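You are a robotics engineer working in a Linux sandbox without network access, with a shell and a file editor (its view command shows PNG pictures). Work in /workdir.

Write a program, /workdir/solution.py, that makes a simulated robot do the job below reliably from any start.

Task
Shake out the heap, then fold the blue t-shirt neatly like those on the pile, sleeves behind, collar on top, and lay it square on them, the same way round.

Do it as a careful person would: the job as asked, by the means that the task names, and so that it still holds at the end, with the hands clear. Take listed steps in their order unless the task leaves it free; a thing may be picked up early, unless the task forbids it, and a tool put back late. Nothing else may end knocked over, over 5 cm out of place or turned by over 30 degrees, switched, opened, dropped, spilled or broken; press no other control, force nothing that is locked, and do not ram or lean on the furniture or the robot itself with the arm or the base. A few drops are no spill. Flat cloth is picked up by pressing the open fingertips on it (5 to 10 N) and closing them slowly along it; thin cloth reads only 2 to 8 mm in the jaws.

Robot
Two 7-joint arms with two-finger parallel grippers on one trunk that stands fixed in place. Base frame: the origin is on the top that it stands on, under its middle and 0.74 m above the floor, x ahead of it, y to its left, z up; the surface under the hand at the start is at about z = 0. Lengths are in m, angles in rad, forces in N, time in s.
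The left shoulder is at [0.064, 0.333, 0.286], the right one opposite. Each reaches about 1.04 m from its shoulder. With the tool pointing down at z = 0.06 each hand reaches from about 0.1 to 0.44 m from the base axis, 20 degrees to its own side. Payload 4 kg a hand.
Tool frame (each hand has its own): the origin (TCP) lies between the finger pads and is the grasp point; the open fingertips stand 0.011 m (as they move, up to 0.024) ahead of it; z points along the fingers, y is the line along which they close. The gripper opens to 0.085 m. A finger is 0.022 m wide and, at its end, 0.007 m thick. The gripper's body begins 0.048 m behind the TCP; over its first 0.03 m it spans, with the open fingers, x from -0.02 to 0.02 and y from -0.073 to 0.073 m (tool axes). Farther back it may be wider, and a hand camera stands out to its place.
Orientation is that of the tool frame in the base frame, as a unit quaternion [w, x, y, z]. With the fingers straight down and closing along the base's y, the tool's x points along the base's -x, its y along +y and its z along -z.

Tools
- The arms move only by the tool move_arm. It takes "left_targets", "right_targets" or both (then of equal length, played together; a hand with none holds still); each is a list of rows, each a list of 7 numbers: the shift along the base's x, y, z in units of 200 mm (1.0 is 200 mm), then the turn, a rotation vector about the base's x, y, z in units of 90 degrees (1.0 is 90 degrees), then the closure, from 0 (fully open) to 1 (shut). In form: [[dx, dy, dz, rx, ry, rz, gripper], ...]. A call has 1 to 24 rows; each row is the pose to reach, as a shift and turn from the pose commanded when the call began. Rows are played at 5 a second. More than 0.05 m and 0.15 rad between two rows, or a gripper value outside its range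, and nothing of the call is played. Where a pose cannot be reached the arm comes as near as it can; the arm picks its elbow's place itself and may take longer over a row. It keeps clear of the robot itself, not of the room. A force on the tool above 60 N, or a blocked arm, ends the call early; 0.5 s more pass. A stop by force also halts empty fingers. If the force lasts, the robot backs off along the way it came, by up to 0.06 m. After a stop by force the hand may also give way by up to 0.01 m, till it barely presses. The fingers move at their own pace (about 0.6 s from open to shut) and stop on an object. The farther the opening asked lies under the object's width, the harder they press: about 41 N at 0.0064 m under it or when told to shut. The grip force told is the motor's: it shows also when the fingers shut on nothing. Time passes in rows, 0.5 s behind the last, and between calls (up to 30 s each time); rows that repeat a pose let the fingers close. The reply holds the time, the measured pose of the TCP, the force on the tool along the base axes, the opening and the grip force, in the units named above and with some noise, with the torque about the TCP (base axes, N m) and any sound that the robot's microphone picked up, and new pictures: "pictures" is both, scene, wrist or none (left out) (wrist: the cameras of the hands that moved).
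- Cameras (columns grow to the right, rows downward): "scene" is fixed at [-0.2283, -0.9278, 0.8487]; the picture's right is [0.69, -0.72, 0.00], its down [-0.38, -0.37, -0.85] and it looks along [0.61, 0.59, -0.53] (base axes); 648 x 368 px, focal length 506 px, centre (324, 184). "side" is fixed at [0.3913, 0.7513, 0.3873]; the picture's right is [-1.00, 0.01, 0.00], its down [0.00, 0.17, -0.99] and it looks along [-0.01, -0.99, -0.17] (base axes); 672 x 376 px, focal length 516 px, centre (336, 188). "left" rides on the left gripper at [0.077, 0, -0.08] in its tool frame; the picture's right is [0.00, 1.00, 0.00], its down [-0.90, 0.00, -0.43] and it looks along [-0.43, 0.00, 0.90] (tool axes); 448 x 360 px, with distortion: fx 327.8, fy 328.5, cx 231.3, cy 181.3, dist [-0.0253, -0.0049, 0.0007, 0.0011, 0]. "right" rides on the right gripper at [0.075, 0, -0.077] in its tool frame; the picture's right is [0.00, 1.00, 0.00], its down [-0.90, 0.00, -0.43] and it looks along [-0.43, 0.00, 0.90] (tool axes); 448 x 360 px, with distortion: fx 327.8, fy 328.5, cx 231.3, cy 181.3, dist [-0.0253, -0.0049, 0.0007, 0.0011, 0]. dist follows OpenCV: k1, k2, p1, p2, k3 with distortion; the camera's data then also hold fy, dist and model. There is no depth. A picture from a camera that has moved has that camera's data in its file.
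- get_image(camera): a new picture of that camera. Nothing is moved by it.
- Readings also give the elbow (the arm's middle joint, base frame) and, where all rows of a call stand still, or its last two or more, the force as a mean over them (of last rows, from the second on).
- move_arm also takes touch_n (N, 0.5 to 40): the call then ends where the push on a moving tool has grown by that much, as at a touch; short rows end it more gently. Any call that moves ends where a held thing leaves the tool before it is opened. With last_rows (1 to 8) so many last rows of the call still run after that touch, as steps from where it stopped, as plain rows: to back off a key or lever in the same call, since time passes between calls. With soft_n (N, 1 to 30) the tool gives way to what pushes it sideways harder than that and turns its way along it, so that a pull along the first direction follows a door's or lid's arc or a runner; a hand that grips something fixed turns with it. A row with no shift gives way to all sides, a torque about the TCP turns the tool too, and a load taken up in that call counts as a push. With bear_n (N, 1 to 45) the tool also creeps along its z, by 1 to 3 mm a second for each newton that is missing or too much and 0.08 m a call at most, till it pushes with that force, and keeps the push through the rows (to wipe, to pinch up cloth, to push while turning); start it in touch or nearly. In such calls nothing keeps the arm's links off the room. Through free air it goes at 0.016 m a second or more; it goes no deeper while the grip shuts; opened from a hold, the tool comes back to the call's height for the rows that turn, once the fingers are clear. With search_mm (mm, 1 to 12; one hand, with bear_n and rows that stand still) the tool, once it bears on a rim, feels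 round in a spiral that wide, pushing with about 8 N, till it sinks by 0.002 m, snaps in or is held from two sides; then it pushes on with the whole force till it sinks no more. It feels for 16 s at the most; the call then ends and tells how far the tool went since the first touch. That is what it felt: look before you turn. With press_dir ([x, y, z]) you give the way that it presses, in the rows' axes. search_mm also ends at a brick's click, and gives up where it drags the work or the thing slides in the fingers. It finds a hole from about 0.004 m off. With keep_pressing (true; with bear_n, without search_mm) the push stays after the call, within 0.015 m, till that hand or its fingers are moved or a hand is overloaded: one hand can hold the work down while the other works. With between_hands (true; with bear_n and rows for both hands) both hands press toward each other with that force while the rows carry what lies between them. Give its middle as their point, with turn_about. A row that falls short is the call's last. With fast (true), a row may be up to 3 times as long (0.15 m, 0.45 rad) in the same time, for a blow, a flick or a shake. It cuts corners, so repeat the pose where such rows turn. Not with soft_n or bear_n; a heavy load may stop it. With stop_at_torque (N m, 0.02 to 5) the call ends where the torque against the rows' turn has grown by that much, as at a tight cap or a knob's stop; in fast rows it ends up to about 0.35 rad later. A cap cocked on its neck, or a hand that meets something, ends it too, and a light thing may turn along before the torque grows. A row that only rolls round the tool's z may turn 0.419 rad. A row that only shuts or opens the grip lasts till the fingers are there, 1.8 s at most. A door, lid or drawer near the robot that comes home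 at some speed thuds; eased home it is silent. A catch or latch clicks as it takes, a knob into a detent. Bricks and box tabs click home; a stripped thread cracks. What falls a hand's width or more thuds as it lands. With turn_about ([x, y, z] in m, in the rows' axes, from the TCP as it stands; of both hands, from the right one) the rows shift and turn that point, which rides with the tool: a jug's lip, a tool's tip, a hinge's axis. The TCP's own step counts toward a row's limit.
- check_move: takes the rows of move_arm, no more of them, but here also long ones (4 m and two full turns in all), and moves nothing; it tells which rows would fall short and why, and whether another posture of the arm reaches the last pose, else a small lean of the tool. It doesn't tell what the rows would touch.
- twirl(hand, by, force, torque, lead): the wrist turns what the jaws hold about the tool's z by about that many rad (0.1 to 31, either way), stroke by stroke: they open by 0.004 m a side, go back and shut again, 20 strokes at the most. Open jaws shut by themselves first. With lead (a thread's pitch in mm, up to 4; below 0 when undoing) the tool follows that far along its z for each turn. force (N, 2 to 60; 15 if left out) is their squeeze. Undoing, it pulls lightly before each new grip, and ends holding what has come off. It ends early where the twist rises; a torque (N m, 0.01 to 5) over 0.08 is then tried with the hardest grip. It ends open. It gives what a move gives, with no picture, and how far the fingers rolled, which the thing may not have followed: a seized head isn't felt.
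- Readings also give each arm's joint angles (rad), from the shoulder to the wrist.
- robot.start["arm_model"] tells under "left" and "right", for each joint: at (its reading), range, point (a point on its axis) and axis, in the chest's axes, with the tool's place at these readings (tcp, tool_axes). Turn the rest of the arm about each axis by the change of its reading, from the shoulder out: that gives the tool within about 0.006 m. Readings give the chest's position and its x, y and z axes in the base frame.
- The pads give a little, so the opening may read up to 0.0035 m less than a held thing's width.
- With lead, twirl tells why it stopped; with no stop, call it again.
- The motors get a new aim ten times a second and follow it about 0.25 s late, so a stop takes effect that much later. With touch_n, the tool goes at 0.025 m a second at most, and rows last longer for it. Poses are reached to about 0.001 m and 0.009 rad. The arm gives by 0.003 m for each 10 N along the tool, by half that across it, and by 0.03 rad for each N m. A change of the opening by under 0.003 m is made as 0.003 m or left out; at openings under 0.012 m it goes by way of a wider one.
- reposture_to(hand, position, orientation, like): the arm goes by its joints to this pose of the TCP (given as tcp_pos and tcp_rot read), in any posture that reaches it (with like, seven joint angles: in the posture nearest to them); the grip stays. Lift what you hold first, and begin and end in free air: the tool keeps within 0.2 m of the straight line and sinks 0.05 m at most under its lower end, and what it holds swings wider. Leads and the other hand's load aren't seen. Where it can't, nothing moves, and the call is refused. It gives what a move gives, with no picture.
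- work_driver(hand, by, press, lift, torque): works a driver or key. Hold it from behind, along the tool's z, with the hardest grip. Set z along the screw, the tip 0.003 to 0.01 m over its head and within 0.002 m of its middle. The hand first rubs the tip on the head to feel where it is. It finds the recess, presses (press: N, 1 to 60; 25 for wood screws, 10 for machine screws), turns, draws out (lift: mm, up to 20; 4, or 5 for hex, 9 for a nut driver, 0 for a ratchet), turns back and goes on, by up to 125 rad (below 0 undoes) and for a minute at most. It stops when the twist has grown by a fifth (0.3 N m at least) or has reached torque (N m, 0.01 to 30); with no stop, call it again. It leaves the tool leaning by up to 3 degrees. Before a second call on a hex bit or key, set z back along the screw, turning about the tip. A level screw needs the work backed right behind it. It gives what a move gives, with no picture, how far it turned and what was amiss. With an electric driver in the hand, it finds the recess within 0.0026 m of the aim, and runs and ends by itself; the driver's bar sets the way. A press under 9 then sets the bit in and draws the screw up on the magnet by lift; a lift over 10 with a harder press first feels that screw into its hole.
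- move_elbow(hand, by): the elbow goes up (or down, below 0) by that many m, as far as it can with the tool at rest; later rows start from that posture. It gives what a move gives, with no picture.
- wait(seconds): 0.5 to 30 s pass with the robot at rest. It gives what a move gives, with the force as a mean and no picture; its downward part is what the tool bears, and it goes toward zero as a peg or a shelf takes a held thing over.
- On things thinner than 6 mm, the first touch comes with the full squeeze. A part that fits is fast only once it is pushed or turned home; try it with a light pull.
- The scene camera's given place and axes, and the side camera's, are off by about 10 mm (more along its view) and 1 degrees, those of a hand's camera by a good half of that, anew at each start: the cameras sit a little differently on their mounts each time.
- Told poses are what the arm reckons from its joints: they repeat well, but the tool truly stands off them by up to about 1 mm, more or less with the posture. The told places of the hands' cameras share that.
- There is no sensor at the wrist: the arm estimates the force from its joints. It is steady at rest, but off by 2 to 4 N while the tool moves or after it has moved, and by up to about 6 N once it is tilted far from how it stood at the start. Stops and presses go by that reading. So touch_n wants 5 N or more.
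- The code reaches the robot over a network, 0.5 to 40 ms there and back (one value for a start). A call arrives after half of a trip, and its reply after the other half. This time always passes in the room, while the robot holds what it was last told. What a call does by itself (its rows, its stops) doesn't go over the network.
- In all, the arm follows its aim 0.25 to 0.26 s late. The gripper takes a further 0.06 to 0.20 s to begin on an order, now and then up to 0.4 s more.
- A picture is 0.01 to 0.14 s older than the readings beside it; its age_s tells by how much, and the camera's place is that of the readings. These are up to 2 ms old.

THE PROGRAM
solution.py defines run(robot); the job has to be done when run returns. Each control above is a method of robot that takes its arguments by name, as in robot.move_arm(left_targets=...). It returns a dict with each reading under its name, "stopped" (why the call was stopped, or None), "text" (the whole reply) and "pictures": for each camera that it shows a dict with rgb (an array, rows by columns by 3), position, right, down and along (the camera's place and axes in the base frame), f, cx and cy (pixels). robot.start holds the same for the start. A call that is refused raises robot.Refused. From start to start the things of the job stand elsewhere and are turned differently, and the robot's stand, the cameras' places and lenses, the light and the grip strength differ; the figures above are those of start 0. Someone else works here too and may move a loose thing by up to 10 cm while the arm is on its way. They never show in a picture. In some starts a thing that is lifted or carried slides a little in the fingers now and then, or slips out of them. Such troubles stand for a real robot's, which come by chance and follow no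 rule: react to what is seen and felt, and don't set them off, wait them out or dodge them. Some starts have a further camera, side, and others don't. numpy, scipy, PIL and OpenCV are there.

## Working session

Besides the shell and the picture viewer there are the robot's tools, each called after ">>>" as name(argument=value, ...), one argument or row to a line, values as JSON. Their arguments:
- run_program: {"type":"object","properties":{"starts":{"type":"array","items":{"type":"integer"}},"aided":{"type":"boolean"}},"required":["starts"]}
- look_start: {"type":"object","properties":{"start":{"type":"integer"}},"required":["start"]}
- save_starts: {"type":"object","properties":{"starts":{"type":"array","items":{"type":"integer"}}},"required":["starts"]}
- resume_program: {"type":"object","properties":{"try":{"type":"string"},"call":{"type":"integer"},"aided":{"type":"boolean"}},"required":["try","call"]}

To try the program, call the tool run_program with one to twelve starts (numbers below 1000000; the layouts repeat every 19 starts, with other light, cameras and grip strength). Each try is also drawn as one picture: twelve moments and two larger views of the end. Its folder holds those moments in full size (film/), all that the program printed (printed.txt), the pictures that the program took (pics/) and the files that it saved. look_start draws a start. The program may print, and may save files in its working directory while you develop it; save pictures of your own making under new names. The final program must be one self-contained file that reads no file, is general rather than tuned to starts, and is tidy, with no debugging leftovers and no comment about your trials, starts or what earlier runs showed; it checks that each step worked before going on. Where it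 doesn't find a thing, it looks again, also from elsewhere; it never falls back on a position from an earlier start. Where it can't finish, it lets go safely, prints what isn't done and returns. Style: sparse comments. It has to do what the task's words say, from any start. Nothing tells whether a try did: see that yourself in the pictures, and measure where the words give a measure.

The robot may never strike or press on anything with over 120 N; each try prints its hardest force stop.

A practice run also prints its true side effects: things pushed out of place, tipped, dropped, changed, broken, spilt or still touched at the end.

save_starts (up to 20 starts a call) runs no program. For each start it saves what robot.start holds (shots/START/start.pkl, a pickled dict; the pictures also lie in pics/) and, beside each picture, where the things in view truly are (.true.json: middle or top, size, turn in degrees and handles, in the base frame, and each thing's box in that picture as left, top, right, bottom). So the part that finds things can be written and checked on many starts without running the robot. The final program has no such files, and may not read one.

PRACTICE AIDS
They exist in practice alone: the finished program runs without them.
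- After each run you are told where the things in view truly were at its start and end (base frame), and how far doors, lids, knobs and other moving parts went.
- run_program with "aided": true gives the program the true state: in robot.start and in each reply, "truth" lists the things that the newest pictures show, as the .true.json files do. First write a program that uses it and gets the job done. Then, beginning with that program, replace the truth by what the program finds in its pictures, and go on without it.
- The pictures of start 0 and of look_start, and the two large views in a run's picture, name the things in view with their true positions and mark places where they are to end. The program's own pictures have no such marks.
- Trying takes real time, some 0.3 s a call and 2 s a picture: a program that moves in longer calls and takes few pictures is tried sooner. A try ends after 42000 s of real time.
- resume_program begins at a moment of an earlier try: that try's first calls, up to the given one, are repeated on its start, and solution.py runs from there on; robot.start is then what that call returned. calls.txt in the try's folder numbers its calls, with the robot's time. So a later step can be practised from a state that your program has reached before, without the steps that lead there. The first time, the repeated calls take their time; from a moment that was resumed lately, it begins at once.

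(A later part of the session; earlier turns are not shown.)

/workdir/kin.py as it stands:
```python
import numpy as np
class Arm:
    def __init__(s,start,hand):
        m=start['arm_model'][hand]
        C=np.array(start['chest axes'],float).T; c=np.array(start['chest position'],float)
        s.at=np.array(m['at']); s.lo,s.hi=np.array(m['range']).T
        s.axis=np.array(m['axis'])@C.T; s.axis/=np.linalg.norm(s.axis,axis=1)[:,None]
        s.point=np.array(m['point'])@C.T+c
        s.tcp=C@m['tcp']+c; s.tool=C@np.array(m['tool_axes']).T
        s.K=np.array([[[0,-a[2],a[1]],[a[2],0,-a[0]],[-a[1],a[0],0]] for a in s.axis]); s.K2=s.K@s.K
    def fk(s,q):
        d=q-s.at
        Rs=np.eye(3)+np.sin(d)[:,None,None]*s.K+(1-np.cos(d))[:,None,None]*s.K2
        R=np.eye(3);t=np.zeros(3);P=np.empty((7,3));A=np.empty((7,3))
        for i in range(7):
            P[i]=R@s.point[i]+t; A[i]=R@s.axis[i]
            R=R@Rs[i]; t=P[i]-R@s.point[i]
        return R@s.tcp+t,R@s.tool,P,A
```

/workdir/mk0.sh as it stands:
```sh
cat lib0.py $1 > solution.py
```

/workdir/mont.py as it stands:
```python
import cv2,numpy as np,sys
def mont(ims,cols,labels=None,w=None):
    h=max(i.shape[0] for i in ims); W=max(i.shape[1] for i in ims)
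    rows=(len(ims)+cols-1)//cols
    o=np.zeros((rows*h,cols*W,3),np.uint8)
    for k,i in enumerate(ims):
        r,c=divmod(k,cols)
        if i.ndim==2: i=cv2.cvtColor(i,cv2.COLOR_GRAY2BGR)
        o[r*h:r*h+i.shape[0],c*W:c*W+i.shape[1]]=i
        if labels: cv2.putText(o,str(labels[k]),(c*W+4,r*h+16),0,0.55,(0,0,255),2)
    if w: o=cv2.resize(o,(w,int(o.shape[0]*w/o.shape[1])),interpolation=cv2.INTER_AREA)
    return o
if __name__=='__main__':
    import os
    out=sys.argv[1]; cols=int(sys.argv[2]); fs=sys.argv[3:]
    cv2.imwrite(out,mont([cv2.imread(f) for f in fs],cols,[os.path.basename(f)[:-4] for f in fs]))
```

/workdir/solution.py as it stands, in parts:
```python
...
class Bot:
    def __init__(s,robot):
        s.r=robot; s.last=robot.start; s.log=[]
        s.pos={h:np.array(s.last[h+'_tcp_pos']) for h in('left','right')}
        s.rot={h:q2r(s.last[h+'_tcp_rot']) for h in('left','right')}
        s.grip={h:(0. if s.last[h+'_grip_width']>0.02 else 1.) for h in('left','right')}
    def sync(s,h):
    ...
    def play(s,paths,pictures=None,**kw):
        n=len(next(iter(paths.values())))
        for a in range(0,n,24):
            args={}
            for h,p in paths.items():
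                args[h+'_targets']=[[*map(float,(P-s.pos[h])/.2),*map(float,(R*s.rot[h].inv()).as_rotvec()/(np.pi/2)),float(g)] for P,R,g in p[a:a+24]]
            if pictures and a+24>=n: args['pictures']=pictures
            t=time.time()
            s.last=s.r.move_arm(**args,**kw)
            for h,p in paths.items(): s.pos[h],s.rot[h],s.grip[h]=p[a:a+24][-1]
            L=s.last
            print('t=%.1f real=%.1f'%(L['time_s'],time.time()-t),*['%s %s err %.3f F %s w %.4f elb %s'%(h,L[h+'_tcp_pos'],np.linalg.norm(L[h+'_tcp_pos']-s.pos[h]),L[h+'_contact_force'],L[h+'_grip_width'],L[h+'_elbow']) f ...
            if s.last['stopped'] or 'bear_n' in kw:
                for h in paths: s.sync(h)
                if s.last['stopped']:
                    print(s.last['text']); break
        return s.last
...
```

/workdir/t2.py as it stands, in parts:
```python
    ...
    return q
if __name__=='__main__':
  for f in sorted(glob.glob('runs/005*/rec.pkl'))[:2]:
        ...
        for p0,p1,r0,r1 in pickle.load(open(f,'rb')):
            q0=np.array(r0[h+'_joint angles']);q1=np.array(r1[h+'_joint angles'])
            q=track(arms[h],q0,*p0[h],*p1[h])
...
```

```bash
cd /workdir; cat > lib0.py <<'E'
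import numpy as np, cv2, time, pickle, os
from scipy.spatial.transform import Rotation as Rot
D=np.pi/180
H=('left','right')
DOWN=Rot.from_quat([0,1,0,0])
SID=int(os.environ.get('SID') or os.getcwd().split('start')[-1].split('_')[0])
def log(*a): print(*a,file=open('log.txt','a'))
def q2r(q): return Rot.from_quat([q[1],q[2],q[3],q[0]])
def down(yaw=0,tilt=0):
    return Rot.from_euler('z',yaw*D)*Rot.from_euler('y',-tilt*D)*DOWN
def tipz(w): return 0.024-0.013*(w/0.085)**2.6
class Bot:
    def __init__(s,robot):
        s.r=robot; s.last=robot.start; s.log=[]
        s.pos={};s.rot={}
        for h in H: s.sync(h)
        s.grip={h:(0. if s.last[h+'_grip_width']>0.02 else 1.) for h in H}
        s.q={h:[] for h in H}
    def sync(s,h):
        s.pos[h]=np.array(s.last[h+'_tcp_pos']); s.rot[h]=q2r(s.last[h+'_tcp_rot'])
    def tail(s,h): return s.q[h][-1] if s.q[h] else (s.pos[h],s.rot[h],s.grip[h])
    def add(s,step=0.048,astep=0.145,hold=0,n=1,**goals):
        G={}
        for h in H:
            g=goals.get(h,(None,)); p0,r0,c0=s.tail(h)
            P=np.array(g[0],float) if g[0] is not None else p0
            R=g[1] if len(g)>1 and g[1] is not None else r0
            c=g[2] if len(g)>2 else c0
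            G[h]=p0,r0,c0,P,R,c
            n=max(n,int(np.ceil(np.linalg.norm(P-p0)/step)),int(np.ceil((R*r0.inv()).magnitude()/astep)))
        for h,(p0,r0,c0,P,R,c) in G.items():
            d=(R*r0.inv()).as_rotvec()
            s.q[h]+=[(p0+(P-p0)*t,Rot.from_rotvec(d*t)*r0,c0+(c-c0)*t) for t in list(np.arange(1,n+1)/n)+[1]*hold]
        return s
    def flush(s,hands=H,**kw):
        paths={h:s.q[h] for h in hands}; s.q={h:[] for h in H}
        n=len(next(iter(paths.values())))
        for a in range(0,n,24):
            args={}
            for h,p in paths.items():
                args[h+'_targets']=[[*map(float,(P-s.pos[h])/.2),*map(float,(R*s.rot[h].inv()).as_rotvec()/(np.pi/2)),float(np.clip(g,0,1))] for P,R,g in p[a:a+24]]
            t=time.time(); t0=s.last['time_s']
            s.last=L=s.r.move_arm(**args,**kw)
            for h,p in paths.items(): s.pos[h],s.rot[h],s.grip[h]=p[a:a+24][-1]
            log('t=%.1f (%d rows %.1f) real=%.0f'%(L['time_s'],len(p[a:a+24]),L['time_s']-t0,time.time()-t),kw or '',*['| %s %s e%.3f F%s w%.4f'%(h[0],L[h+'_tcp_pos'],np.linalg.norm(L[h+'_tcp_pos']-s.pos[h]),L[h+'_contact_force'],L[h+'_grip_width']) for h in paths],L['stopped'] or '',[l for l in L['text'].split('\n') if not l.startswith(('left_','right_','chest','time'))] or '')
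            if L['stopped'] or 'bear_n' in kw or 'out of reach' in L['text']:
                for h in paths: s.sync(h)
                if L['stopped']: break
        return s.last
    def rep(s,h,P,R,like):
        x,y,z,w=R.as_quat(); t0=s.last['time_s']
        s.last=s.r.reposture_to(hand=h,position=list(map(float,P)),orientation=[float(v) for v in(w,x,y,z)],like=list(map(float,like)))
        s.pos[h]=np.array(P,float);s.rot[h]=R
        log('reposture',h,'%.1f'%(s.last['time_s']-t0),s.last[h+'_joint angles'],s.last[h+'_tcp_pos'])
    def snap(s,*cams,name=None):
        for cam in cams:
            r=s.r.get_image(camera=cam); p=r['pictures'][cam]
            s.log.append(dict(cam=cam,name=name,pic=p,truth=r.get('truth'),read={k:v for k,v in s.last.items() if k!='pictures'}))
        log('snap',cams,name,[{k:t[k] for k in('own_corners','neck','lies_open','top_z')} for t in r.get('truth',[]) if t['name']=='blue t-shirt'])
        pickle.dump(s.log,open('log.pkl','wb'))
E
cat > fake.py <<'E'
import sys,os,pickle,numpy as np
from scipy.spatial.transform import Rotation as Rot
from kin import Arm
def segd(A,B):
    a=np.concatenate([np.linspace(A[i],A[i+1],8) for i in range(len(A)-1)]);b=np.concatenate([np.linspace(B[i],B[i+1],8) for i in range(len(B)-1)])
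    return np.linalg.norm(a[:,None]-b[None],axis=2).min()
class Fake:
    Refused=Exception
    def __init__(s,sid,wall=(1,0,.645)):
        s.start=pickle.load(open(f'/workdir/shots/{sid%19}/start.pkl','rb')); s.t=0; s.wall=wall
        s.arm={h:Arm(s.start,h) for h in('left','right')}
        s.q={h:np.array(s.start[h+'_joint angles']) for h in s.arm}
        s.cmd={h:s.arm[h].fk(s.q[h])[:2] for h in s.arm}; s.n=0
    def ik(s,h,P,R,it=3):
        a=s.arm[h];q=s.q[h]
        for _ in range(it):
            p,r,pts,ax=a.fk(q)
            J=np.vstack([np.cross(ax,p-pts).T,ax.T]); e=np.r_[P-p,Rot.from_matrix(R@r.T).as_rotvec()]
            q=q+J.T@np.linalg.solve(J@J.T+1e-3*np.eye(6),e)
        s.q[h]=q
    def reply(s):
        r=dict(stopped=None,text='',time_s=s.t,pictures={})
        for h in s.arm:
            p,R,P,A=s.arm[h].fk(s.q[h]);x,y,z,w=Rot.from_matrix(R).as_quat()
            r.update({h+'_tcp_pos':list(np.round(p,4).tolist()),h+'_tcp_rot':[w,x,y,z],h+'_contact_force':[0,0,0],h+'_grip_width':.005,h+'_joint angles':list(s.q[h].round(2).tolist()),h+'_elbow':P[3]})
        return r
    def move_arm(s,left_targets=None,right_targets=None,fast=False,**kw):
        T={h:np.array(t) for h,t in(('left',left_targets),('right',right_targets)) if t}
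        n=len(next(iter(T.values()))); assert n<=24; s.n+=1
        base=dict(s.cmd); msg={}
        for i in range(n):
            ch={}
            for h,t in T.items():
                P=base[h][0]+t[i,:3]*.2; R=Rot.from_rotvec(t[i,3:6]*np.pi/2).as_matrix()@base[h][1]
                k=3 if fast else 1
                assert np.linalg.norm(P-s.cmd[h][0])<=.05*k+1e-6,('step',s.n,i); 
                rv=Rot.from_matrix(R@s.cmd[h][1].T).as_rotvec()
                assert np.linalg.norm(rv)<=.15*k+1e-6 or (np.linalg.norm(rv)<.419 and np.linalg.norm(P-s.cmd[h][0])<1e-4),('turn',s.n,i)
                s.cmd[h]=P,R; s.ik(h,P,R)
                a=s.arm[h]; over=np.maximum(s.q[h]-a.hi,a.lo-s.q[h])
                if over.max()>0: msg[h,'j%d'%(over.argmax()+1)]=max(msg.get((h,'j%d'%(over.argmax()+1)),0),round(over.max(),2))
            for h in s.arm:
                p,R,pts,_=s.arm[h].fk(s.q[h]); ch[h]=np.array([pts[1],pts[3],pts[5],p+R@[0,0,-.1],p+R@[.07,0,-.09]])
                d=s.wall[2]-(ch[h][:,:2]@s.wall[:2]).max()
                if d<.06: msg[h,'wall']=min(msg.get((h,'wall'),1),round(d,3))
            d=segd(ch['left'],ch['right'])
            if d<.12: msg['arms']=min(msg.get('arms',1),round(d,3))
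        s.t+=n*.2+.5
        if msg: print('  call',s.n,'t %.1f'%s.t,{k:float(v) for k,v in msg.items()})
        return s.reply()
    def reposture_to(s,hand,position,orientation,like):
        s.q[hand]=np.array(like,float); w,x,y,z=orientation; R=Rot.from_quat([x,y,z,w]).as_matrix()
        s.ik(hand,np.array(position),R,30); s.cmd[hand]=np.array(position),R; s.t+=3; s.n+=1
        return s.reply()
    def get_image(s,camera): return dict(pictures={camera:{}})
    def wait(s,seconds): s.t+=seconds; return s.reply()
if __name__=='__main__':
    os.makedirs('/tmp/dry',exist_ok=True); src=open('/workdir/solution.py').read(); os.chdir('/tmp/dry')
    for sid in map(int,sys.argv[1:]):
        os.environ['SID']=str(sid); g={}; exec(src,g); f=Fake(sid); print('start',sid,sid//19); g['run'](f); print('   total %.0f s'%f.t)
E
cat > e3.py <<'E'
PT=dict(s1=([.447,-.168],112),s1c=([.465,-.158],112),s0=([.512,-.338],90),s0c=([.518,-.343],90),h0=([.392,-.255],20),neck=([.558,-.258],180))
def pinch(b,pts,w,bear):
    c=1-w/.085
    b.add(**{h:([*p,.17],down(y),c) for h,(p,y) in pts.items()}).flush()
    if bear:
        b.add(**{h:([*p,tipz(w)+.004],) for h,(p,y) in pts.items()}).flush()
        b.add(hold=2).add(n=6,hold=1,**{h:(None,None,1) for h in pts}).flush(hands=list(pts),bear_n=7)
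    else:
        b.add(**{h:([*p,tipz(w)+.015],) for h,(p,y) in pts.items()})
        b.add(hold=1,**{h:([*p,tipz(w)-.001],) for h,(p,y) in pts.items()}).flush()
        for t in np.linspace(1,0,5)[1:]:
            b.add(**{h:([*p,tipz(w*t)-.001],None,1-w*t/.085) for h,(p,y) in pts.items()})
        b.add(**{h:([*p,tipz(0)-.0005],None,1) for h,(p,y) in pts.items()}).flush()
    b.snap(*pts,name='pinched')
def survey(b,c=(.37,-.03)):
    b.add(**{h:(b.tail(h)[0]+[0,0,.12],) for h in H})
    b.add(left=([.25,.45,.35],down(150)),right=([c[0]+.04,c[1],.45],down(180,-25))).flush()
    b.snap('right','scene','side',name='survey')
def two(b,pl,pr,w,bear,sgn,fling):
    b.add(left=([.42,-.05,.25],down(pl[1])),right=([.45,-.4,.25],down(pr[1]))).flush()
    pinch(b,dict(left=pl,right=pr),w,bear)
    b.add(**{h:(b.tail(h)[0]+[0,0,.1],) for h in H})
    b.add(left=([.4,-.0,.43],down(95)),right=([.4,-.3,.43],down(85))).flush()
    b.snap('scene','side',name='lifted')
    b.add(n=10,left=([.4,.12,.43],),right=([.4,-.42,.43],)).flush(touch_n=5)
    span=b.pos['left'][1]-b.pos['right'][1]-.015; log('span',span)
    b.snap('scene','side',name='taut')
    def pose(c,a):
        e=np.array([-np.sin(a*D),np.cos(a*D),0])*span/2
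        return dict(left=(np.array(c)+e,down(90+a)),right=(np.array(c)-e,down(90+a+(0 if a>-1 else 0))))
    b.add(**pose([.4,-.15,.43],0))
    for k in range(2):
        b.add(step=.15,**pose([.4,-.15,.34],0)).add(step=.15,**pose([.4,-.15,.44],0))
    b.add(hold=2).flush(fast=True)
    b.snap('scene','side',name='shaken')
    xs=(.56,.24) if sgn<0 else (.22,.57)
    for t in (1,): b.add(**pose([xs[0],0,.38],0))
    b.flush()
    if fling:
        b.add(step=.15,n=2,**pose([xs[0]+sgn*.2,0,.40],0)).add(step=.15,n=2,**pose([xs[0]+sgn*.05,0,.25],0))
        b.add(step=.09,**pose([xs[1],0,.06],0)).flush(fast=True)
    else:
        b.add(**pose([xs[0]+sgn*.02,0,.30],0)).add(**pose([xs[1]-sgn*.05,0,.07],0))
    b.add(**pose([xs[1],0,.03],0)).flush()
    b.add(hold=1,left=(None,None,.4),right=(None,None,.4))
    survey(b)
def one(b,h,pt,w,top=False):
    o='left' if h=='right' else 'right'; sg=1 if h=='left' else -1
    b.add(**{h:([.42,pt[0][1],.25],down(pt[1])),o:([.33,-sg*.45,.3],down(90))}).flush()
    if top:
        b.add(**{h:([*pt[0],.2],)}).add(**{h:([*pt[0],.07],)}).add(n=3,**{h:([*pt[0],.072],None,1)}).flush()
    else: pinch(b,{h:pt},w,False)
    y=sg*.05
    az=np.degrees(np.arctan2(y-sg*.33,.38-.06))
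    b.add(**{h:([.42,b.tail(h)[0][1],.3],down(120))})
    b.add(**{h:([.38,y,.58],Rot.from_rotvec(np.array([np.sin(az*D),-np.cos(az*D),0])*30*D)*down(150)),o:([.36,-sg*.42,.36],down(180))}).flush()
    b.add(**{o:([.36,-sg*.42,.36],Rot.from_euler('x',sg*75*D)*down(180))}).flush()
    b.snap(o,'scene','side',name='hang')
    b.add(**{h:([.42,-sg*.25,.5],down(150)),o:([.25,-sg*.55,.3],down(180))}) if not top else b.add(**{h:([.42,-sg*.1,.3],down(150)),o:([.25,-sg*.55,.3],down(180))})
    b.add(**{h:([.42,sg*.2,.04],down(150))}).add(**{h:([.42,sg*.26,.03],)}).flush()
    b.add(hold=1,**{h:(None,None,.4)})
    survey(b,(.4,0))
def run(robot):
    b=Bot(robot); v=SID//19
    if v==0: two(b,PT['s1'],PT['s0'],.085,True,-1,False)
    if v==1: two(b,PT['s1c'],PT['s0c'],.04,False,-1,False)
    if v==2: two(b,PT['s1'],PT['s0'],.075,False,1,False)
    if v==3: two(b,PT['s1c'],PT['s0c'],.05,False,-1,True)
    if v==4: one(b,'left',PT['s1'],.075)
    if v==5: one(b,'right',PT['s0'],.06)
    if v==6: one(b,'right',([.392,-.255],200),.06)
    if v==7: one(b,'right',([.558,-.258],20),.06)
    if v==8: one(b,'right',([.48,-.26],90),.06,True)
    if v==9: one(b,'left',PT['s1c'],.03)
E
sh mk0.sh e3.py; python3 fake.py 0 19 38 57 76 95 114 133 152 171
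```

```text
start 0 0
  call 2 t 4.6 {'arms': 0.113}
  call 3 t 5.9 {'arms': 0.113}
  call 4 t 8.4 {'arms': 0.113}
  call 5 t 11.1 {'arms': 0.113}
  call 9 t 20.1 {('left', 'j4'): 0.14, ('right', 'j4'): 0.14}
  call 10 t 24.0 {('left', 'j4'): 0.14, ('right', 'j4'): 0.14}
   total 24 s
start 19 1
  call 9 t 19.1 {('left', 'j4'): 0.14, ('right', 'j4'): 0.14}
  call 10 t 23.0 {('left', 'j4'): 0.14, ('right', 'j4'): 0.14}
   total 23 s
start 38 2
  call 2 t 4.6 {'arms': 0.113}
  call 3 t 6.1 {'arms': 0.113}
  call 4 t 7.6 {'arms': 0.113}
  call 5 t 10.3 {'arms': 0.113}
   total 23 s
start 57 3
  call 9 t 18.3 {('left', 'j4'): 0.12, ('right', 'j4'): 0.11}
  call 10 t 19.0 {('left', 'j4'): 0.13, ('right', 'j4'): 0.14}
  call 11 t 22.9 {('left', 'j4'): 0.14, ('right', 'j4'): 0.14}
   total 23 s
start 76 4
  call 6 t 13.6 {('right', 'j6'): 0.14}
  call 7 t 18.9 {('right', 'j6'): 0.09, ('left', 'j6'): 0.42, ('left', 'j4'): 0.37}
   total 24 s
start 95 5
  call 6 t 13.6 {('left', 'j6'): 0.26}
  call 7 t 18.9 {('left', 'j6'): 0.2, ('right', 'j6'): 0.33, ('right', 'j4'): 1.09}
   total 23 s
start 114 6
  call 1 t 4.5 {('right', 'j7'): 2.92}
  call 2 t 5.4 {('right', 'j7'): 2.91}
  call 3 t 6.9 {('right', 'j7'): 2.78}
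  call 4 t 8.4 {('right', 'j7'): 2.57}
  call 5 t 13.1 {('right', 'j7'): 4.57}
  call 6 t 15.6 {('right', 'j7'): 4.52, ('left', 'j6'): 0.26}
  call 7 t 20.9 {('left', 'j6'): 0.2, ('right', 'j7'): 5.1}
  call 8 t 21.8 {('right', 'j7'): 2.81}
  call 9 t 25.1 {('right', 'j7'): 3.3}
   total 25 s
start 133 7
  call 6 t 15.0 {('left', 'j6'): 0.26}
  call 7 t 20.3 {('left', 'j6'): 0.2, ('right', 'j6'): 0.33, ('right', 'j4'): 2.13}
  call 8 t 21.2 {('right', 'j4'): 2.18}
  call 9 t 24.5 {('right', 'j4'): 2.18}
   total 24 s
start 152 8
  call 4 t 11.2 {('left', 'j6'): 0.26}
  call 5 t 15.9 {('left', 'j6'): 0.2}
   total 19 s
start 171 9
  call 6 t 13.6 {('right', 'j6'): 0.14}
  call 7 t 18.9 {('right', 'j6'): 0.09, ('left', 'j6'): 0.42, ('left', 'j4'): 2.07}
  call 8 t 19.8 {('left', 'j4'): 2.13}
  call 9 t 23.9 {('left', 'j4'): 2.13}
   total 24 s
```

```bash
cd /workdir; python3 - <<'E'
s=open('e3.py').read()
s=s.replace("xs=(.56,.24) if sgn<0 else (.22,.57)","xs=(.58,.285) if sgn<0 else (.2,.57)")
s=s.replace("    b.add(**{h:([.42,pt[0][1],.25],down(pt[1])),","    b.add(**{h:([.42,pt[0][1]+sg*.1,.3],down(pt[1]/2))})\n    b.add(**{h:([.42,pt[0][1],.25],down(pt[1])),")
s=s.replace("b.add(**{o:([.36,-sg*.42,.36],Rot.from_euler('x',sg*75*D)*down(180))}).flush()","b.add(**{o:([.40,-sg*.40,.36],Rot.from_euler('x',sg*55*D)*down(180))}).flush()")
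s=s.replace("""b.add(**{h:([.42,-sg*.25,.5],down(150)),o:([.25,-sg*.55,.3],down(180))}) if not top else b.add(**{h:([.42,-sg*.1,.3],down(150)),o:([.25,-sg*.55,.3],down(180))})""","""b.add(**{h:([.44,-sg*.2,.5] if not top else [.44,-sg*.1,.3],),o:([.36,-sg*.5,.3],down(180))})""")
s=s.replace("b.add(**{h:([.42,sg*.2,.04],down(150))}).add(**{h:([.42,sg*.26,.03],)}).flush()","b.add(**{h:([.44,sg*.2,.05],down(150))}).add(**{h:([.44,sg*.26,.03],)}).flush()")
open('e3.py','w').write(s)
E
sh mk0.sh e3.py; python3 fake.py 0 19 38 57 76 95 114 133 152 171
```

```text
start 0 0
  call 2 t 4.6 {'arms': 0.113}
  call 3 t 5.9 {'arms': 0.113}
  call 4 t 8.4 {'arms': 0.113}
  call 5 t 11.1 {'arms': 0.113}
  call 9 t 20.1 {('left', 'j4'): 0.01, ('right', 'j4'): 0.01}
  call 10 t 24.0 {('left', 'j4'): 0.01, ('right', 'j4'): 0.01}
   total 24 s
start 19 1
  call 9 t 19.1 {('left', 'j4'): 0.01, ('right', 'j4'): 0.01}
  call 10 t 23.0 {('left', 'j4'): 0.01, ('right', 'j4'): 0.01}
   total 23 s
start 38 2
  call 2 t 4.6 {'arms': 0.113}
  call 3 t 6.1 {'arms': 0.113}
  call 4 t 7.6 {'arms': 0.113}
  call 5 t 10.3 {'arms': 0.113}
   total 23 s
start 57 3
  call 10 t 19.2 {('left', 'j4'): 0.01, ('right', 'j4'): 0.01}
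  call 11 t 23.1 {('left', 'j4'): 0.01, ('right', 'j4'): 0.01}
   total 23 s
start 76 4
   total 22 s
start 95 5
  call 6 t 14.2 {('left', 'j6'): 0.05}
   total 22 s
start 114 6
  call 7 t 16.7 {('left', 'j6'): 0.05}
   total 25 s
start 133 7
  call 6 t 15.4 {('left', 'j6'): 0.05}
   total 24 s
start 152 8
  call 4 t 11.8 {('left', 'j6'): 0.05}
   total 19 s
start 171 9
   total 22 s
```

>>> run_program(
  starts=[0,19,38,57,76,95,114,133,152,171],
  aided=true,
)

```text
start 0: the program ran to its end; ended at 35 s after 21 calls; force stops 0; side effects: none; picture: runs/006_start0/film.png
truly, at the start (base frame, m): blue t-shirt middle [0.473, -0.26, 0.034], its own corners (two of the hem, then the upper outer ends) [[0.379, -0.24, 0.002], [0.455, -0.294, 0.001], [0.518, -0.349, 0.001], [0.475, -0.156, 0.001]], the middle of its top edge [0.579, -0.256, 0.009], 24% lying open; folded blue t-shirt middle [0.261, -0.486, 0.03], turned -77.0 degrees; folded blue t-shirt middle [0.254, -0.479, 0.01], turned -80.0 degrees
truly, at the end (base frame, m): blue t-shirt middle [0.308, -0.021, 0.014], its own corners (two of the hem, then the upper outer ends) [[0.36, -0.047, 0.002], [0.348, -0.141, 0.002], [0.294, -0.181, 0.008], [0.297, 0.184, 0.004]], the middle of its top edge [0.416, -0.003, 0.002], 41% lying open; label feeder middle [0.216, 0.42, 0.038], turned -90.0 degrees

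start 19: the program ran to its end; ended at 29 s after 21 calls; force stops 0; side effects: none; picture: runs/006_start19/film.png
truly, at the start (base frame, m): blue t-shirt middle [0.473, -0.26, 0.034], its own corners (two of the hem, then the upper outer ends) [[0.379, -0.24, 0.002], [0.455, -0.294, 0.001], [0.518, -0.349, 0.001], [0.475, -0.155, 0.001]], the middle of its top edge [0.579, -0.256, 0.009], 24% lying open; folded blue t-shirt middle [0.261, -0.486, 0.03], turned -77.0 degrees; folded blue t-shirt middle [0.254, -0.479, 0.01], turned -80.0 degrees
truly, at the end (base frame, m): blue t-shirt middle [0.349, 0.012, 0.006], its own corners (two of the hem, then the upper outer ends) [[0.521, 0.145, 0.002], [0.508, -0.139, 0.011], [0.275, -0.196, 0.016], [0.287, 0.22, 0.012]], the middle of its top edge [0.357, 0.006, 0.006], 68% lying open; label feeder middle [0.216, 0.42, 0.038], turned -90.0 degrees

start 38: the program ran to its end; ended at 33 s after 21 calls; force stops 0; side effects: none; picture: runs/006_start38/film.png
truly, at the start (base frame, m): blue t-shirt middle [0.473, -0.26, 0.034], its own corners (two of the hem, then the upper outer ends) [[0.379, -0.24, 0.002], [0.455, -0.294, 0.001], [0.518, -0.349, 0.001], [0.475, -0.155, 0.001]], the middle of its top edge [0.579, -0.256, 0.009], 24% lying open; folded blue t-shirt middle [0.261, -0.486, 0.03], turned -77.0 degrees; folded blue t-shirt middle [0.254, -0.479, 0.01], turned -80.0 degrees
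truly, at the end (base frame, m): blue t-shirt middle [0.508, 0.009, 0.007], its own corners (two of the hem, then the upper outer ends) [[0.339, 0.15, 0.01], [0.341, -0.126, 0.008], [0.574, -0.212, 0.001], [0.579, 0.206, 0.008]], the middle of its top edge [0.492, 0.001, 0.002], 68% lying open; label feeder middle [0.216, 0.42, 0.038], turned -90.0 degrees

start 57: the program ran to its end; ended at 36 s after 22 calls; force stops 0; side effects: none; picture: runs/006_start57/film.png
truly, at the start (base frame, m): blue t-shirt middle [0.473, -0.26, 0.034], its own corners (two of the hem, then the upper outer ends) [[0.379, -0.24, 0.002], [0.455, -0.294, 0.001], [0.518, -0.349, 0.001], [0.475, -0.156, 0.001]], the middle of its top edge [0.579, -0.256, 0.009], 24% lying open; folded blue t-shirt middle [0.261, -0.486, 0.03], turned -77.0 degrees; folded blue t-shirt middle [0.254, -0.479, 0.01], turned -80.0 degrees
truly, at the end (base frame, m): blue t-shirt middle [0.333, -0.008, 0.007], its own corners (two of the hem, then the upper outer ends) [[0.498, 0.124, 0.002], [0.49, -0.155, 0.011], [0.284, -0.227, 0.011], [0.288, 0.198, 0.004]], the middle of its top edge [0.35, -0.01, 0.006], 67% lying open; label feeder middle [0.216, 0.42, 0.038], turned -90.0 degrees

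start 76: the program ran to its end; ended at 25 s after 15 calls; force stops 0; side effects: none; picture: runs/006_start76/film.png
truly, at the start (base frame, m): blue t-shirt middle [0.473, -0.26, 0.034], its own corners (two of the hem, then the upper outer ends) [[0.379, -0.24, 0.002], [0.455, -0.294, 0.001], [0.518, -0.349, 0.001], [0.475, -0.156, 0.001]], the middle of its top edge [0.579, -0.256, 0.009], 24% lying open; folded blue t-shirt middle [0.261, -0.486, 0.03], turned -77.0 degrees; folded blue t-shirt middle [0.254, -0.479, 0.01], turned -80.0 degrees
truly, at the end (base frame, m): blue t-shirt middle [0.462, 0.092, 0.017], its own corners (two of the hem, then the upper outer ends) [[0.492, 0.094, 0.002], [0.399, -0.066, 0.002], [0.434, -0.011, 0.001], [0.443, 0.269, 0.012]], the middle of its top edge [0.532, 0.1, 0.002], 37% lying open; label feeder middle [0.216, 0.42, 0.038], turned -90.0 degrees

start 95: the program ran to its end; ended at 30 s after 15 calls; force stops 0; side effects: none; picture: runs/006_start95/film.png
truly, at the start (base frame, m): blue t-shirt middle [0.473, -0.26, 0.034], its own corners (two of the hem, then the upper outer ends) [[0.379, -0.24, 0.002], [0.455, -0.294, 0.001], [0.518, -0.349, 0.001], [0.475, -0.156, 0.001]], the middle of its top edge [0.579, -0.256, 0.009], 24% lying open; folded blue t-shirt middle [0.261, -0.486, 0.03], turned -77.0 degrees; folded blue t-shirt middle [0.254, -0.479, 0.01], turned -80.0 degrees
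truly, at the end (base frame, m): blue t-shirt middle [0.416, -0.055, 0.016], its own corners (two of the hem, then the upper outer ends) [[0.411, 0.047, 0.002], [0.373, -0.004, 0.029], [0.447, -0.269, 0.001], [0.382, 0.134, 0.01]], the middle of its top edge [0.483, -0.064, 0.008], 36% lying open; label feeder middle [0.216, 0.42, 0.038], turned -90.0 degrees

start 114: the program ran to its end; ended at 35 s after 16 calls; force stops 0; side effects: none; picture: runs/006_start114/film.png
truly, at the start (base frame, m): blue t-shirt middle [0.473, -0.26, 0.034], its own corners (two of the hem, then the upper outer ends) [[0.379, -0.24, 0.002], [0.455, -0.294, 0.001], [0.518, -0.349, 0.001], [0.475, -0.156, 0.001]], the middle of its top edge [0.579, -0.256, 0.009], 24% lying open; folded blue t-shirt middle [0.261, -0.486, 0.03], turned -77.0 degrees; folded blue t-shirt middle [0.254, -0.479, 0.01], turned -80.0 degrees
truly, at the end (base frame, m): blue t-shirt middle [0.453, -0.069, 0.016], its own corners (two of the hem, then the upper outer ends) [[0.437, -0.243, 0.007], [0.434, -0.026, 0.031], [0.409, 0.132, 0.001], [0.414, -0.083, 0.001]], the middle of its top edge [0.477, 0.04, 0.002], 31% lying open; label feeder middle [0.216, 0.42, 0.038], turned -90.0 degrees

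start 133: the program ran to its end; ended at 33 s after 15 calls; force stops 0; side effects: none; picture: runs/006_start133/film.png
truly, at the start (base frame, m): blue t-shirt middle [0.473, -0.26, 0.034], its own corners (two of the hem, then the upper outer ends) [[0.379, -0.24, 0.002], [0.455, -0.294, 0.001], [0.518, -0.349, 0.001], [0.475, -0.156, 0.001]], the middle of its top edge [0.579, -0.256, 0.009], 24% lying open; folded blue t-shirt middle [0.261, -0.486, 0.03], turned -77.0 degrees; folded blue t-shirt middle [0.254, -0.479, 0.01], turned -80.0 degrees
truly, at the end (base frame, m): blue t-shirt middle [0.469, -0.129, 0.014], its own corners (two of the hem, then the upper outer ends) [[0.46, 0.015, 0.001], [0.461, -0.034, 0.002], [0.568, -0.124, 0.012], [0.473, -0.107, 0.039]], the middle of its top edge [0.439, -0.276, 0.036], 35% lying open; label feeder middle [0.216, 0.42, 0.038], turned -90.0 degrees

start 152: the program ran to its end; ended at 34 s after 12 calls; force stops 0; side effects: none; picture: runs/006_start152/film.png
truly, at the start (base frame, m): blue t-shirt middle [0.473, -0.26, 0.034], its own corners (two of the hem, then the upper outer ends) [[0.379, -0.24, 0.002], [0.455, -0.294, 0.001], [0.518, -0.349, 0.001], [0.475, -0.156, 0.001]], the middle of its top edge [0.579, -0.256, 0.009], 24% lying open; folded blue t-shirt middle [0.261, -0.486, 0.03], turned -77.0 degrees; folded blue t-shirt middle [0.254, -0.479, 0.01], turned -80.0 degrees
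truly, at the end (base frame, m): blue t-shirt middle [0.45, -0.185, 0.015], its own corners (two of the hem, then the upper outer ends) [[0.452, -0.11, 0.002], [0.499, -0.183, 0.024], [0.513, -0.168, 0.028], [0.5, -0.035, 0.002]], the middle of its top edge [0.413, -0.081, 0.009], 34% lying open; label feeder middle [0.216, 0.42, 0.038], turned -90.0 degrees

start 171: the program ran to its end; ended at 31 s after 15 calls; force stops 0; side effects: none; picture: runs/006_start171/film.png
truly, at the start (base frame, m): blue t-shirt middle [0.473, -0.26, 0.034], its own corners (two of the hem, then the upper outer ends) [[0.379, -0.24, 0.002], [0.455, -0.294, 0.001], [0.518, -0.349, 0.001], [0.475, -0.155, 0.001]], the middle of its top edge [0.579, -0.256, 0.009], 24% lying open; folded blue t-shirt middle [0.261, -0.486, 0.03], turned -77.0 degrees; folded blue t-shirt middle [0.254, -0.479, 0.01], turned -80.0 degrees
truly, at the end (base frame, m): blue t-shirt middle [0.455, 0.049, 0.015], its own corners (two of the hem, then the upper outer ends) [[0.443, 0.075, 0.001], [0.402, -0.133, 0.002], [0.504, -0.065, 0.004], [0.443, 0.266, 0.003]], the middle of its top edge [0.486, 0.087, 0.002], 41% lying open; label feeder middle [0.216, 0.42, 0.038], turned -90.0 degrees
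```

```bash
cd /workdir; for s in 0 19 95; do echo == $s; cut -c1-260 runs/006_start$s/log.txt | sed 's/, /,/g'; done; grep span runs/006*/log.txt
cat > show.py <<'E'
import sys,pickle
from mont import *
def show(runs,picks,out='v/a.png',w=1900,cols=1):
    rows=[];lab=[]
    for r in runs:
        L=pickle.load(open(f'runs/{r}/log.pkl','rb')); row=[]
        for name,cam in picks:
            c=[l for l in L if l['name']==name and (l['cam']==cam or cam=='w' and l['cam'] in('left','right'))]
            if c: row.append(c[0]['pic']['rgb'][:360,:,::-1])
        rows.append(np.hstack(row)); lab.append(r)
    cv2.imwrite(out,mont(rows,cols,lab,w=w))
E
python3 -c "
from show import *
show(['006_start%d'%s for s in(0,19,38,57)],[('pinched','left'),('pinched','right'),('shaken','scene'),('shaken','side'),('survey','right')])
show(['006_start%d'%s for s in(76,95,114,133,152,171)],[('hang','w'),('survey','right')],'v/b.png',w=1790,cols=2)
"
```

```text
== 0
t=3.4 (14 rows 3.4) real=7  | l [0.4195,-0.0498,0.2498] e0.001 F[-0.7,0.5,0.4] w0.0851 | r [0.4502,-0.3998,0.2503] e0.000 F[-1.3,-0.4,-0.1] w0.0851  ["left joints allow a turn about the tool's z of: [3.316,-4.189]","right joints allow a turn about th
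t=4.8 (4 rows 1.4) real=3  | l [0.4473,-0.1675,0.1698] e0.001 F[-0.7,0.5,0.0] w0.0851 | r [0.5127,-0.3375,0.1697] e0.001 F[-1.4,0.0,0.8] w0.0851  ["left joints allow a turn about the tool's z of: [2.967,-3.84]","right joints allow a turn about the to
t=6.2 (4 rows 1.4) real=19  | l [0.4466,-0.1671,0.0152] e0.001 F[-1.4,0.0,1.2] w0.0851 | r [0.5122,-0.3377,0.0164] e0.001 F[-1.7,0.1,7.4] w0.0851  ["left joints allow a turn about the tool's z of: [3.142,-3.84]","right joints allow a turn about the t
t=15.6 (10 rows 9.4) real=562 {'bear_n': 7} | l [0.448,-0.1691,0.0243] e0.009 F[-0.3,-0.8,7.1] w0.0064 | r [0.5123,-0.3381,0.0298] e0.015 F[-3.8,-0.7,6.9] w0.0044  ["left joints allow a turn about the tool's z of: [3.142,-3.84]","right joints allow a
snap ('left','right') pinched [{'own_corners': [[0.388,-0.264,0.002],[0.479,-0.302,0.001],[0.514,-0.347,0.001],[0.451,-0.172,0.007]],'neck': [0.587,-0.247,0.009],'lies_open': 0.19,'top_z': 0.098}]
t=18.6 (11 rows 3.0) real=144  | l [0.3986,0.0019,0.427] e0.004 F[-1.8,-0.9,0.3] w0.0064 | r [0.3991,-0.2996,0.4285] e0.002 F[-2.1,0.2,0.6] w0.0044  ["left joints allow a turn about the tool's z of: [2.269,-4.363]","right joints allow a turn about th
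snap ('scene','side') lifted [{'own_corners': [[0.386,-0.177,0.259],[0.405,-0.282,0.354],[0.401,-0.309,0.4],[0.401,-0.002,0.409]],'neck': [0.43,-0.15,0.282],'lies_open': 0.2,'top_z': 0.458}]
t=20.6 (10 rows 2.0) real=71 {'touch_n': 5} | l [0.3985,0.0283,0.4263] e0.092 F[-0.8,-1.5,-0.1] w0.0064 | r [0.3995,-0.3264,0.428] e0.094 F[-0.8,1.6,-1.2] w0.0044 stopped in row 3 (right hand): the force on the tool changed by as much as was asked; the
span 0.3397
snap ('scene','side') taut [{'own_corners': [[0.377,-0.179,0.283],[0.393,-0.296,0.352],[0.401,-0.335,0.399],[0.401,0.025,0.409]],'neck': [0.424,-0.151,0.294],'lies_open': 0.18,'top_z': 0.451}]
t=23.4 (8 rows 2.8) real=96 {'fast': True} | l [0.4007,0.0201,0.4405] e0.001 F[-1.5,-2.0,0.5] w0.0064 | r [0.4004,-0.3201,0.4401] e0.000 F[-0.4,0.7,-1.3] w0.0044  ["left joints allow a turn about the tool's z of: [2.269,-4.363]","right joints allow a
snap ('scene','side') shaken [{'own_corners': [[0.374,-0.178,0.289],[0.393,-0.295,0.363],[0.403,-0.329,0.411],[0.402,0.016,0.423]],'neck': [0.42,-0.153,0.3],'lies_open': 0.18,'top_z': 0.453}]
t=25.9 (6 rows 2.5) real=70  | l [0.5801,0.169,0.3809] e0.001 F[-1.2,-1.0,-0.2] w0.0064 | r [0.5805,-0.1699,0.3795] e0.001 F[-0.8,0.5,0.1] w0.0044  ["left joints allow a turn about the tool's z of: [1.745,-4.712]","right joints allow a turn about the
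t=29.4 (11 rows 3.5) real=79  | l [0.2863,0.17,0.0309] e0.002 F[-1.0,-0.3,0.9] w0.0064 | r [0.2852,-0.1703,0.0317] e0.002 F[0.8,-0.4,4.6] w0.0040  ["left joints allow a turn about the tool's z of: [3.491,-5.411]","right joints allow a turn about the 
t=34.6 (17 rows 5.2) real=49  | l [0.2511,0.4506,0.3505] e0.001 F[-0.4,-1.9,0.2] w0.0513 | r [0.4103,-0.0308,0.4498] e0.001 F[-1.8,-0.9,-1.2] w0.0513  ["left joints allow a turn about the tool's z of: [3.491,-4.189]","right joints allow a turn about 
snap ('right','scene','side') survey [{'own_corners': [[0.36,-0.047,0.002],[0.348,-0.141,0.002],[0.294,-0.181,0.008],[0.297,0.184,0.004]],'neck': [0.416,-0.003,0.002],'lies_open': 0.41,'top_z': 0.06}]
== 19
t=3.4 (14 rows 3.4) real=8  | l [0.4198,-0.05,0.2496] e0.000 F[-1.3,2.8,1.3] w0.0851 | r [0.4494,-0.3995,0.2501] e0.001 F[-0.2,-0.2,-0.2] w0.0851  ["left joints allow a turn about the tool's z of: [3.316,-4.189]","right joints allow a turn about the 
t=4.6 (3 rows 1.2) real=3  | l [0.4652,-0.1575,0.1699] e0.001 F[-1.9,1.0,-0.4] w0.0405 | r [0.5187,-0.3426,0.17] e0.001 F[0.8,-0.6,-0.3] w0.0405  ["left joints allow a turn about the tool's z of: [2.793,-3.84]","right joints allow a turn about the to
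t=6.1 (5 rows 1.5) real=26  | l [0.4659,-0.1593,0.025] e0.004 F[-1.7,2.9,6.7] w0.0407 | r [0.5186,-0.3426,0.0249] e0.004 F[0.3,-0.9,8.1] w0.0407  ["left joints allow a turn about the tool's z of: [3.142,-3.84]","right joints allow a turn about the to
t=9.1 (5 rows 3.0) real=137  | l [0.4648,-0.1603,0.0268] e0.004 F[-2.5,0.8,6.6] w0.0037 | r [0.5185,-0.3432,0.0268] e0.003 F[-0.3,-0.7,7.2] w0.0039  ["left joints allow a turn about the tool's z of: [3.142,-3.84]","right joints allow a turn about the
snap ('left','right') pinched [{'own_corners': [[0.379,-0.24,0.002],[0.455,-0.294,0.001],[0.519,-0.349,0.009],[0.465,-0.161,0.009]],'neck': [0.579,-0.256,0.008],'lies_open': 0.21,'top_z': 0.119}]
t=12.6 (11 rows 3.5) real=134  | l [0.4002,-0.0004,0.43] e0.000 F[-2.8,2.0,0.0] w0.0037 | r [0.4002,-0.2997,0.4302] e0.000 F[0.5,0.7,-0.6] w0.0039  ["left joints allow a turn about the tool's z of: [2.269,-4.363]","right joints allow a turn about the
snap ('scene','side') lifted [{'own_corners': [[0.39,-0.03,0.133],[0.4,-0.295,0.161],[0.4,-0.306,0.412],[0.4,-0.001,0.412]],'neck': [0.484,-0.167,0.305],'lies_open': 0.28,'top_z': 0.428}]
t=16.6 (10 rows 4.0) real=151 {'touch_n': 5} | l [0.4001,0.0737,0.4289] e0.046 F[-1.2,-2.6,-1.0] w0.0037 | r [0.4,-0.3749,0.4299] e0.045 F[0.7,3.7,-1.0] w0.0039 stopped in row 7 (left hand): the force on the tool changed by as much as was asked; the co
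span 0.4336
snap ('scene','side') taut [{'own_corners': [[0.393,-0.02,0.168],[0.402,-0.281,0.172],[0.4,-0.381,0.412],[0.4,0.073,0.411]],'neck': [0.431,-0.156,0.353],'lies_open': 0.17,'top_z': 0.427}]
t=19.4 (8 rows 2.8) real=96 {'fast': True} | l [0.4003,0.0678,0.4405] e0.001 F[-1.5,0.3,0.3] w0.0037 | r [0.4001,-0.3667,0.4399] e0.000 F[0.7,1.8,-0.8] w0.0039  ["left joints allow a turn about the tool's z of: [2.094,-4.538]","right joints allow a t
snap ('scene','side') shaken [{'own_corners': [[0.393,-0.017,0.173],[0.401,-0.281,0.177],[0.4,-0.373,0.422],[0.4,0.068,0.422]],'neck': [0.416,-0.154,0.351],'lies_open': 0.16,'top_z': 0.438}]
t=21.4 (6 rows 2.0) real=68  | l [0.5813,0.2181,0.3801] e0.002 F[-1.8,0.2,-0.9] w0.0037 | r [0.5799,-0.2161,0.3797] e0.001 F[0.9,1.2,0.3] w0.0039  ["left joints allow a turn about the tool's z of: [1.571,-4.887]","right joints allow a turn about the 
t=24.1 (11 rows 2.7) real=98  | l [0.2852,0.2184,0.0312] e0.002 F[0.4,0.0,1.5] w0.0037 | r [0.2844,-0.2174,0.0304] e0.001 F[0.7,0.7,1.1] w0.0039  ["left joints allow a turn about the tool's z of: [3.316,-5.585]","right joints allow a turn about the t
t=28.6 (17 rows 4.5) real=32  | l [0.2502,0.4517,0.3513] e0.002 F[-0.7,2.0,0.0] w0.0508 | r [0.4106,-0.0303,0.4502] e0.001 F[1.8,-0.2,0.1] w0.0515  ["left joints allow a turn about the tool's z of: [3.491,-4.189]","right joints allow a turn about the
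snap ('right','scene','side') survey [{'own_corners': [[0.521,0.145,0.002],[0.508,-0.139,0.011],[0.275,-0.196,0.016],[0.287,0.22,0.012]],'neck': [0.357,0.006,0.006],'lies_open': 0.68,'top_z': 0.029}]
== 95
t=4.0 (17 rows 4.0) real=9  | l [0.3287,0.4508,0.2995] e0.002 F[0.8,2.7,0.9] w0.0851 | r [0.4206,-0.3379,0.2498] e0.001 F[1.0,0.3,-1.0] w0.0851  ["left joints allow a turn about the tool's z of: [1.047,-5.061]","right joints allow a turn about the to
t=5.3 (3 rows 1.3) real=3  | l [0.3302,0.4504,0.2997] e0.001 F[0.5,3.0,0.4] w0.0851 | r [0.5123,-0.3381,0.1695] e0.001 F[-0.1,0.0,-1.3] w0.0601  ["left joints allow a turn about the tool's z of: [1.047,-5.061]","right joints allow a turn about the to
t=6.8 (5 rows 1.5) real=19  | l [0.3302,0.4503,0.2997] e0.000 F[0.5,2.9,0.2] w0.0851 | r [0.5122,-0.3379,0.0219] e0.004 F[0.4,0.0,10.3] w0.0612  ["left joints allow a turn about the tool's z of: [1.047,-5.061]","right joints allow a turn about the to
t=13.6 (5 rows 6.8) real=276  | l [0.3301,0.4503,0.2996] e0.001 F[0.5,2.9,0.2] w0.0851 | r [0.512,-0.3384,0.0279] e0.004 F[-1.4,1.0,11.0] w0.0059  ["left joints allow a turn about the tool's z of: [1.047,-5.061]","right joints allow a turn about the 
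snap ('right',) pinched [{'own_corners': [[0.38,-0.249,0.003],[0.464,-0.3,0.001],[0.514,-0.346,0.001],[0.475,-0.156,0.001]],'neck': [0.581,-0.254,0.009],'lies_open': 0.23,'top_z': 0.104}]
t=17.9 (18 rows 4.3) real=153  | l [0.3605,0.42,0.3596] e0.001 F[1.8,1.6,-1.3] w0.0851 | r [0.3802,-0.0497,0.5799] e0.000 F[1.1,1.1,-2.8] w0.0059  ["left joints allow a turn about the tool's z of: [2.618,-3.316]","right joints allow a turn about the 
t=19.9 (7 rows 2.0) real=62  | l [0.4007,0.4009,0.3607] e0.001 F[0.5,2.7,0.4] w0.0851 | r [0.3802,-0.0506,0.5799] e0.001 F[0.9,1.1,-2.2] w0.0059  ["left joints allow a turn about the tool's z of: [2.269,-4.014]","right joints allow a turn about the t
snap ('left','scene','side') hang [{'own_corners': [[0.377,-0.083,0.168],[0.323,-0.029,0.315],[0.397,-0.044,0.559],[0.343,0.006,0.17]],'neck': [0.435,-0.043,0.378],'lies_open': 0.1,'top_z': 0.583}]
t=25.1 (22 rows 5.2) real=158  | l [0.3607,0.5002,0.3004] e0.001 F[0.7,0.5,2.2] w0.0851 | r [0.4397,-0.2605,0.0297] e0.001 F[3.2,1.2,-0.8] w0.0055  ["left joints allow a turn about the tool's z of: [2.443,-3.665]","right joints allow a turn about the
t=29.8 (14 rows 4.7) real=62  | l [0.2504,0.45,0.3497] e0.000 F[-0.6,3.9,3.1] w0.0851 | r [0.4409,-0.0003,0.4496] e0.001 F[1.1,2.0,0.7] w0.0513  ["left joints allow a turn about the tool's z of: [3.491,-4.189]","right joints allow a turn about the to
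snap ('right','scene','side') survey [{'own_corners': [[0.411,0.047,0.002],[0.373,-0.004,0.029],[0.447,-0.269,0.001],[0.382,0.134,0.01]],'neck': [0.483,-0.064,0.008],'lies_open': 0.36,'top_z': 0.045}]
runs/006_start0/log.txt:span 0.3397
runs/006_start19/log.txt:span 0.4336
runs/006_start38/log.txt:span 0.4113
runs/006_start57/log.txt:span 0.4258
```

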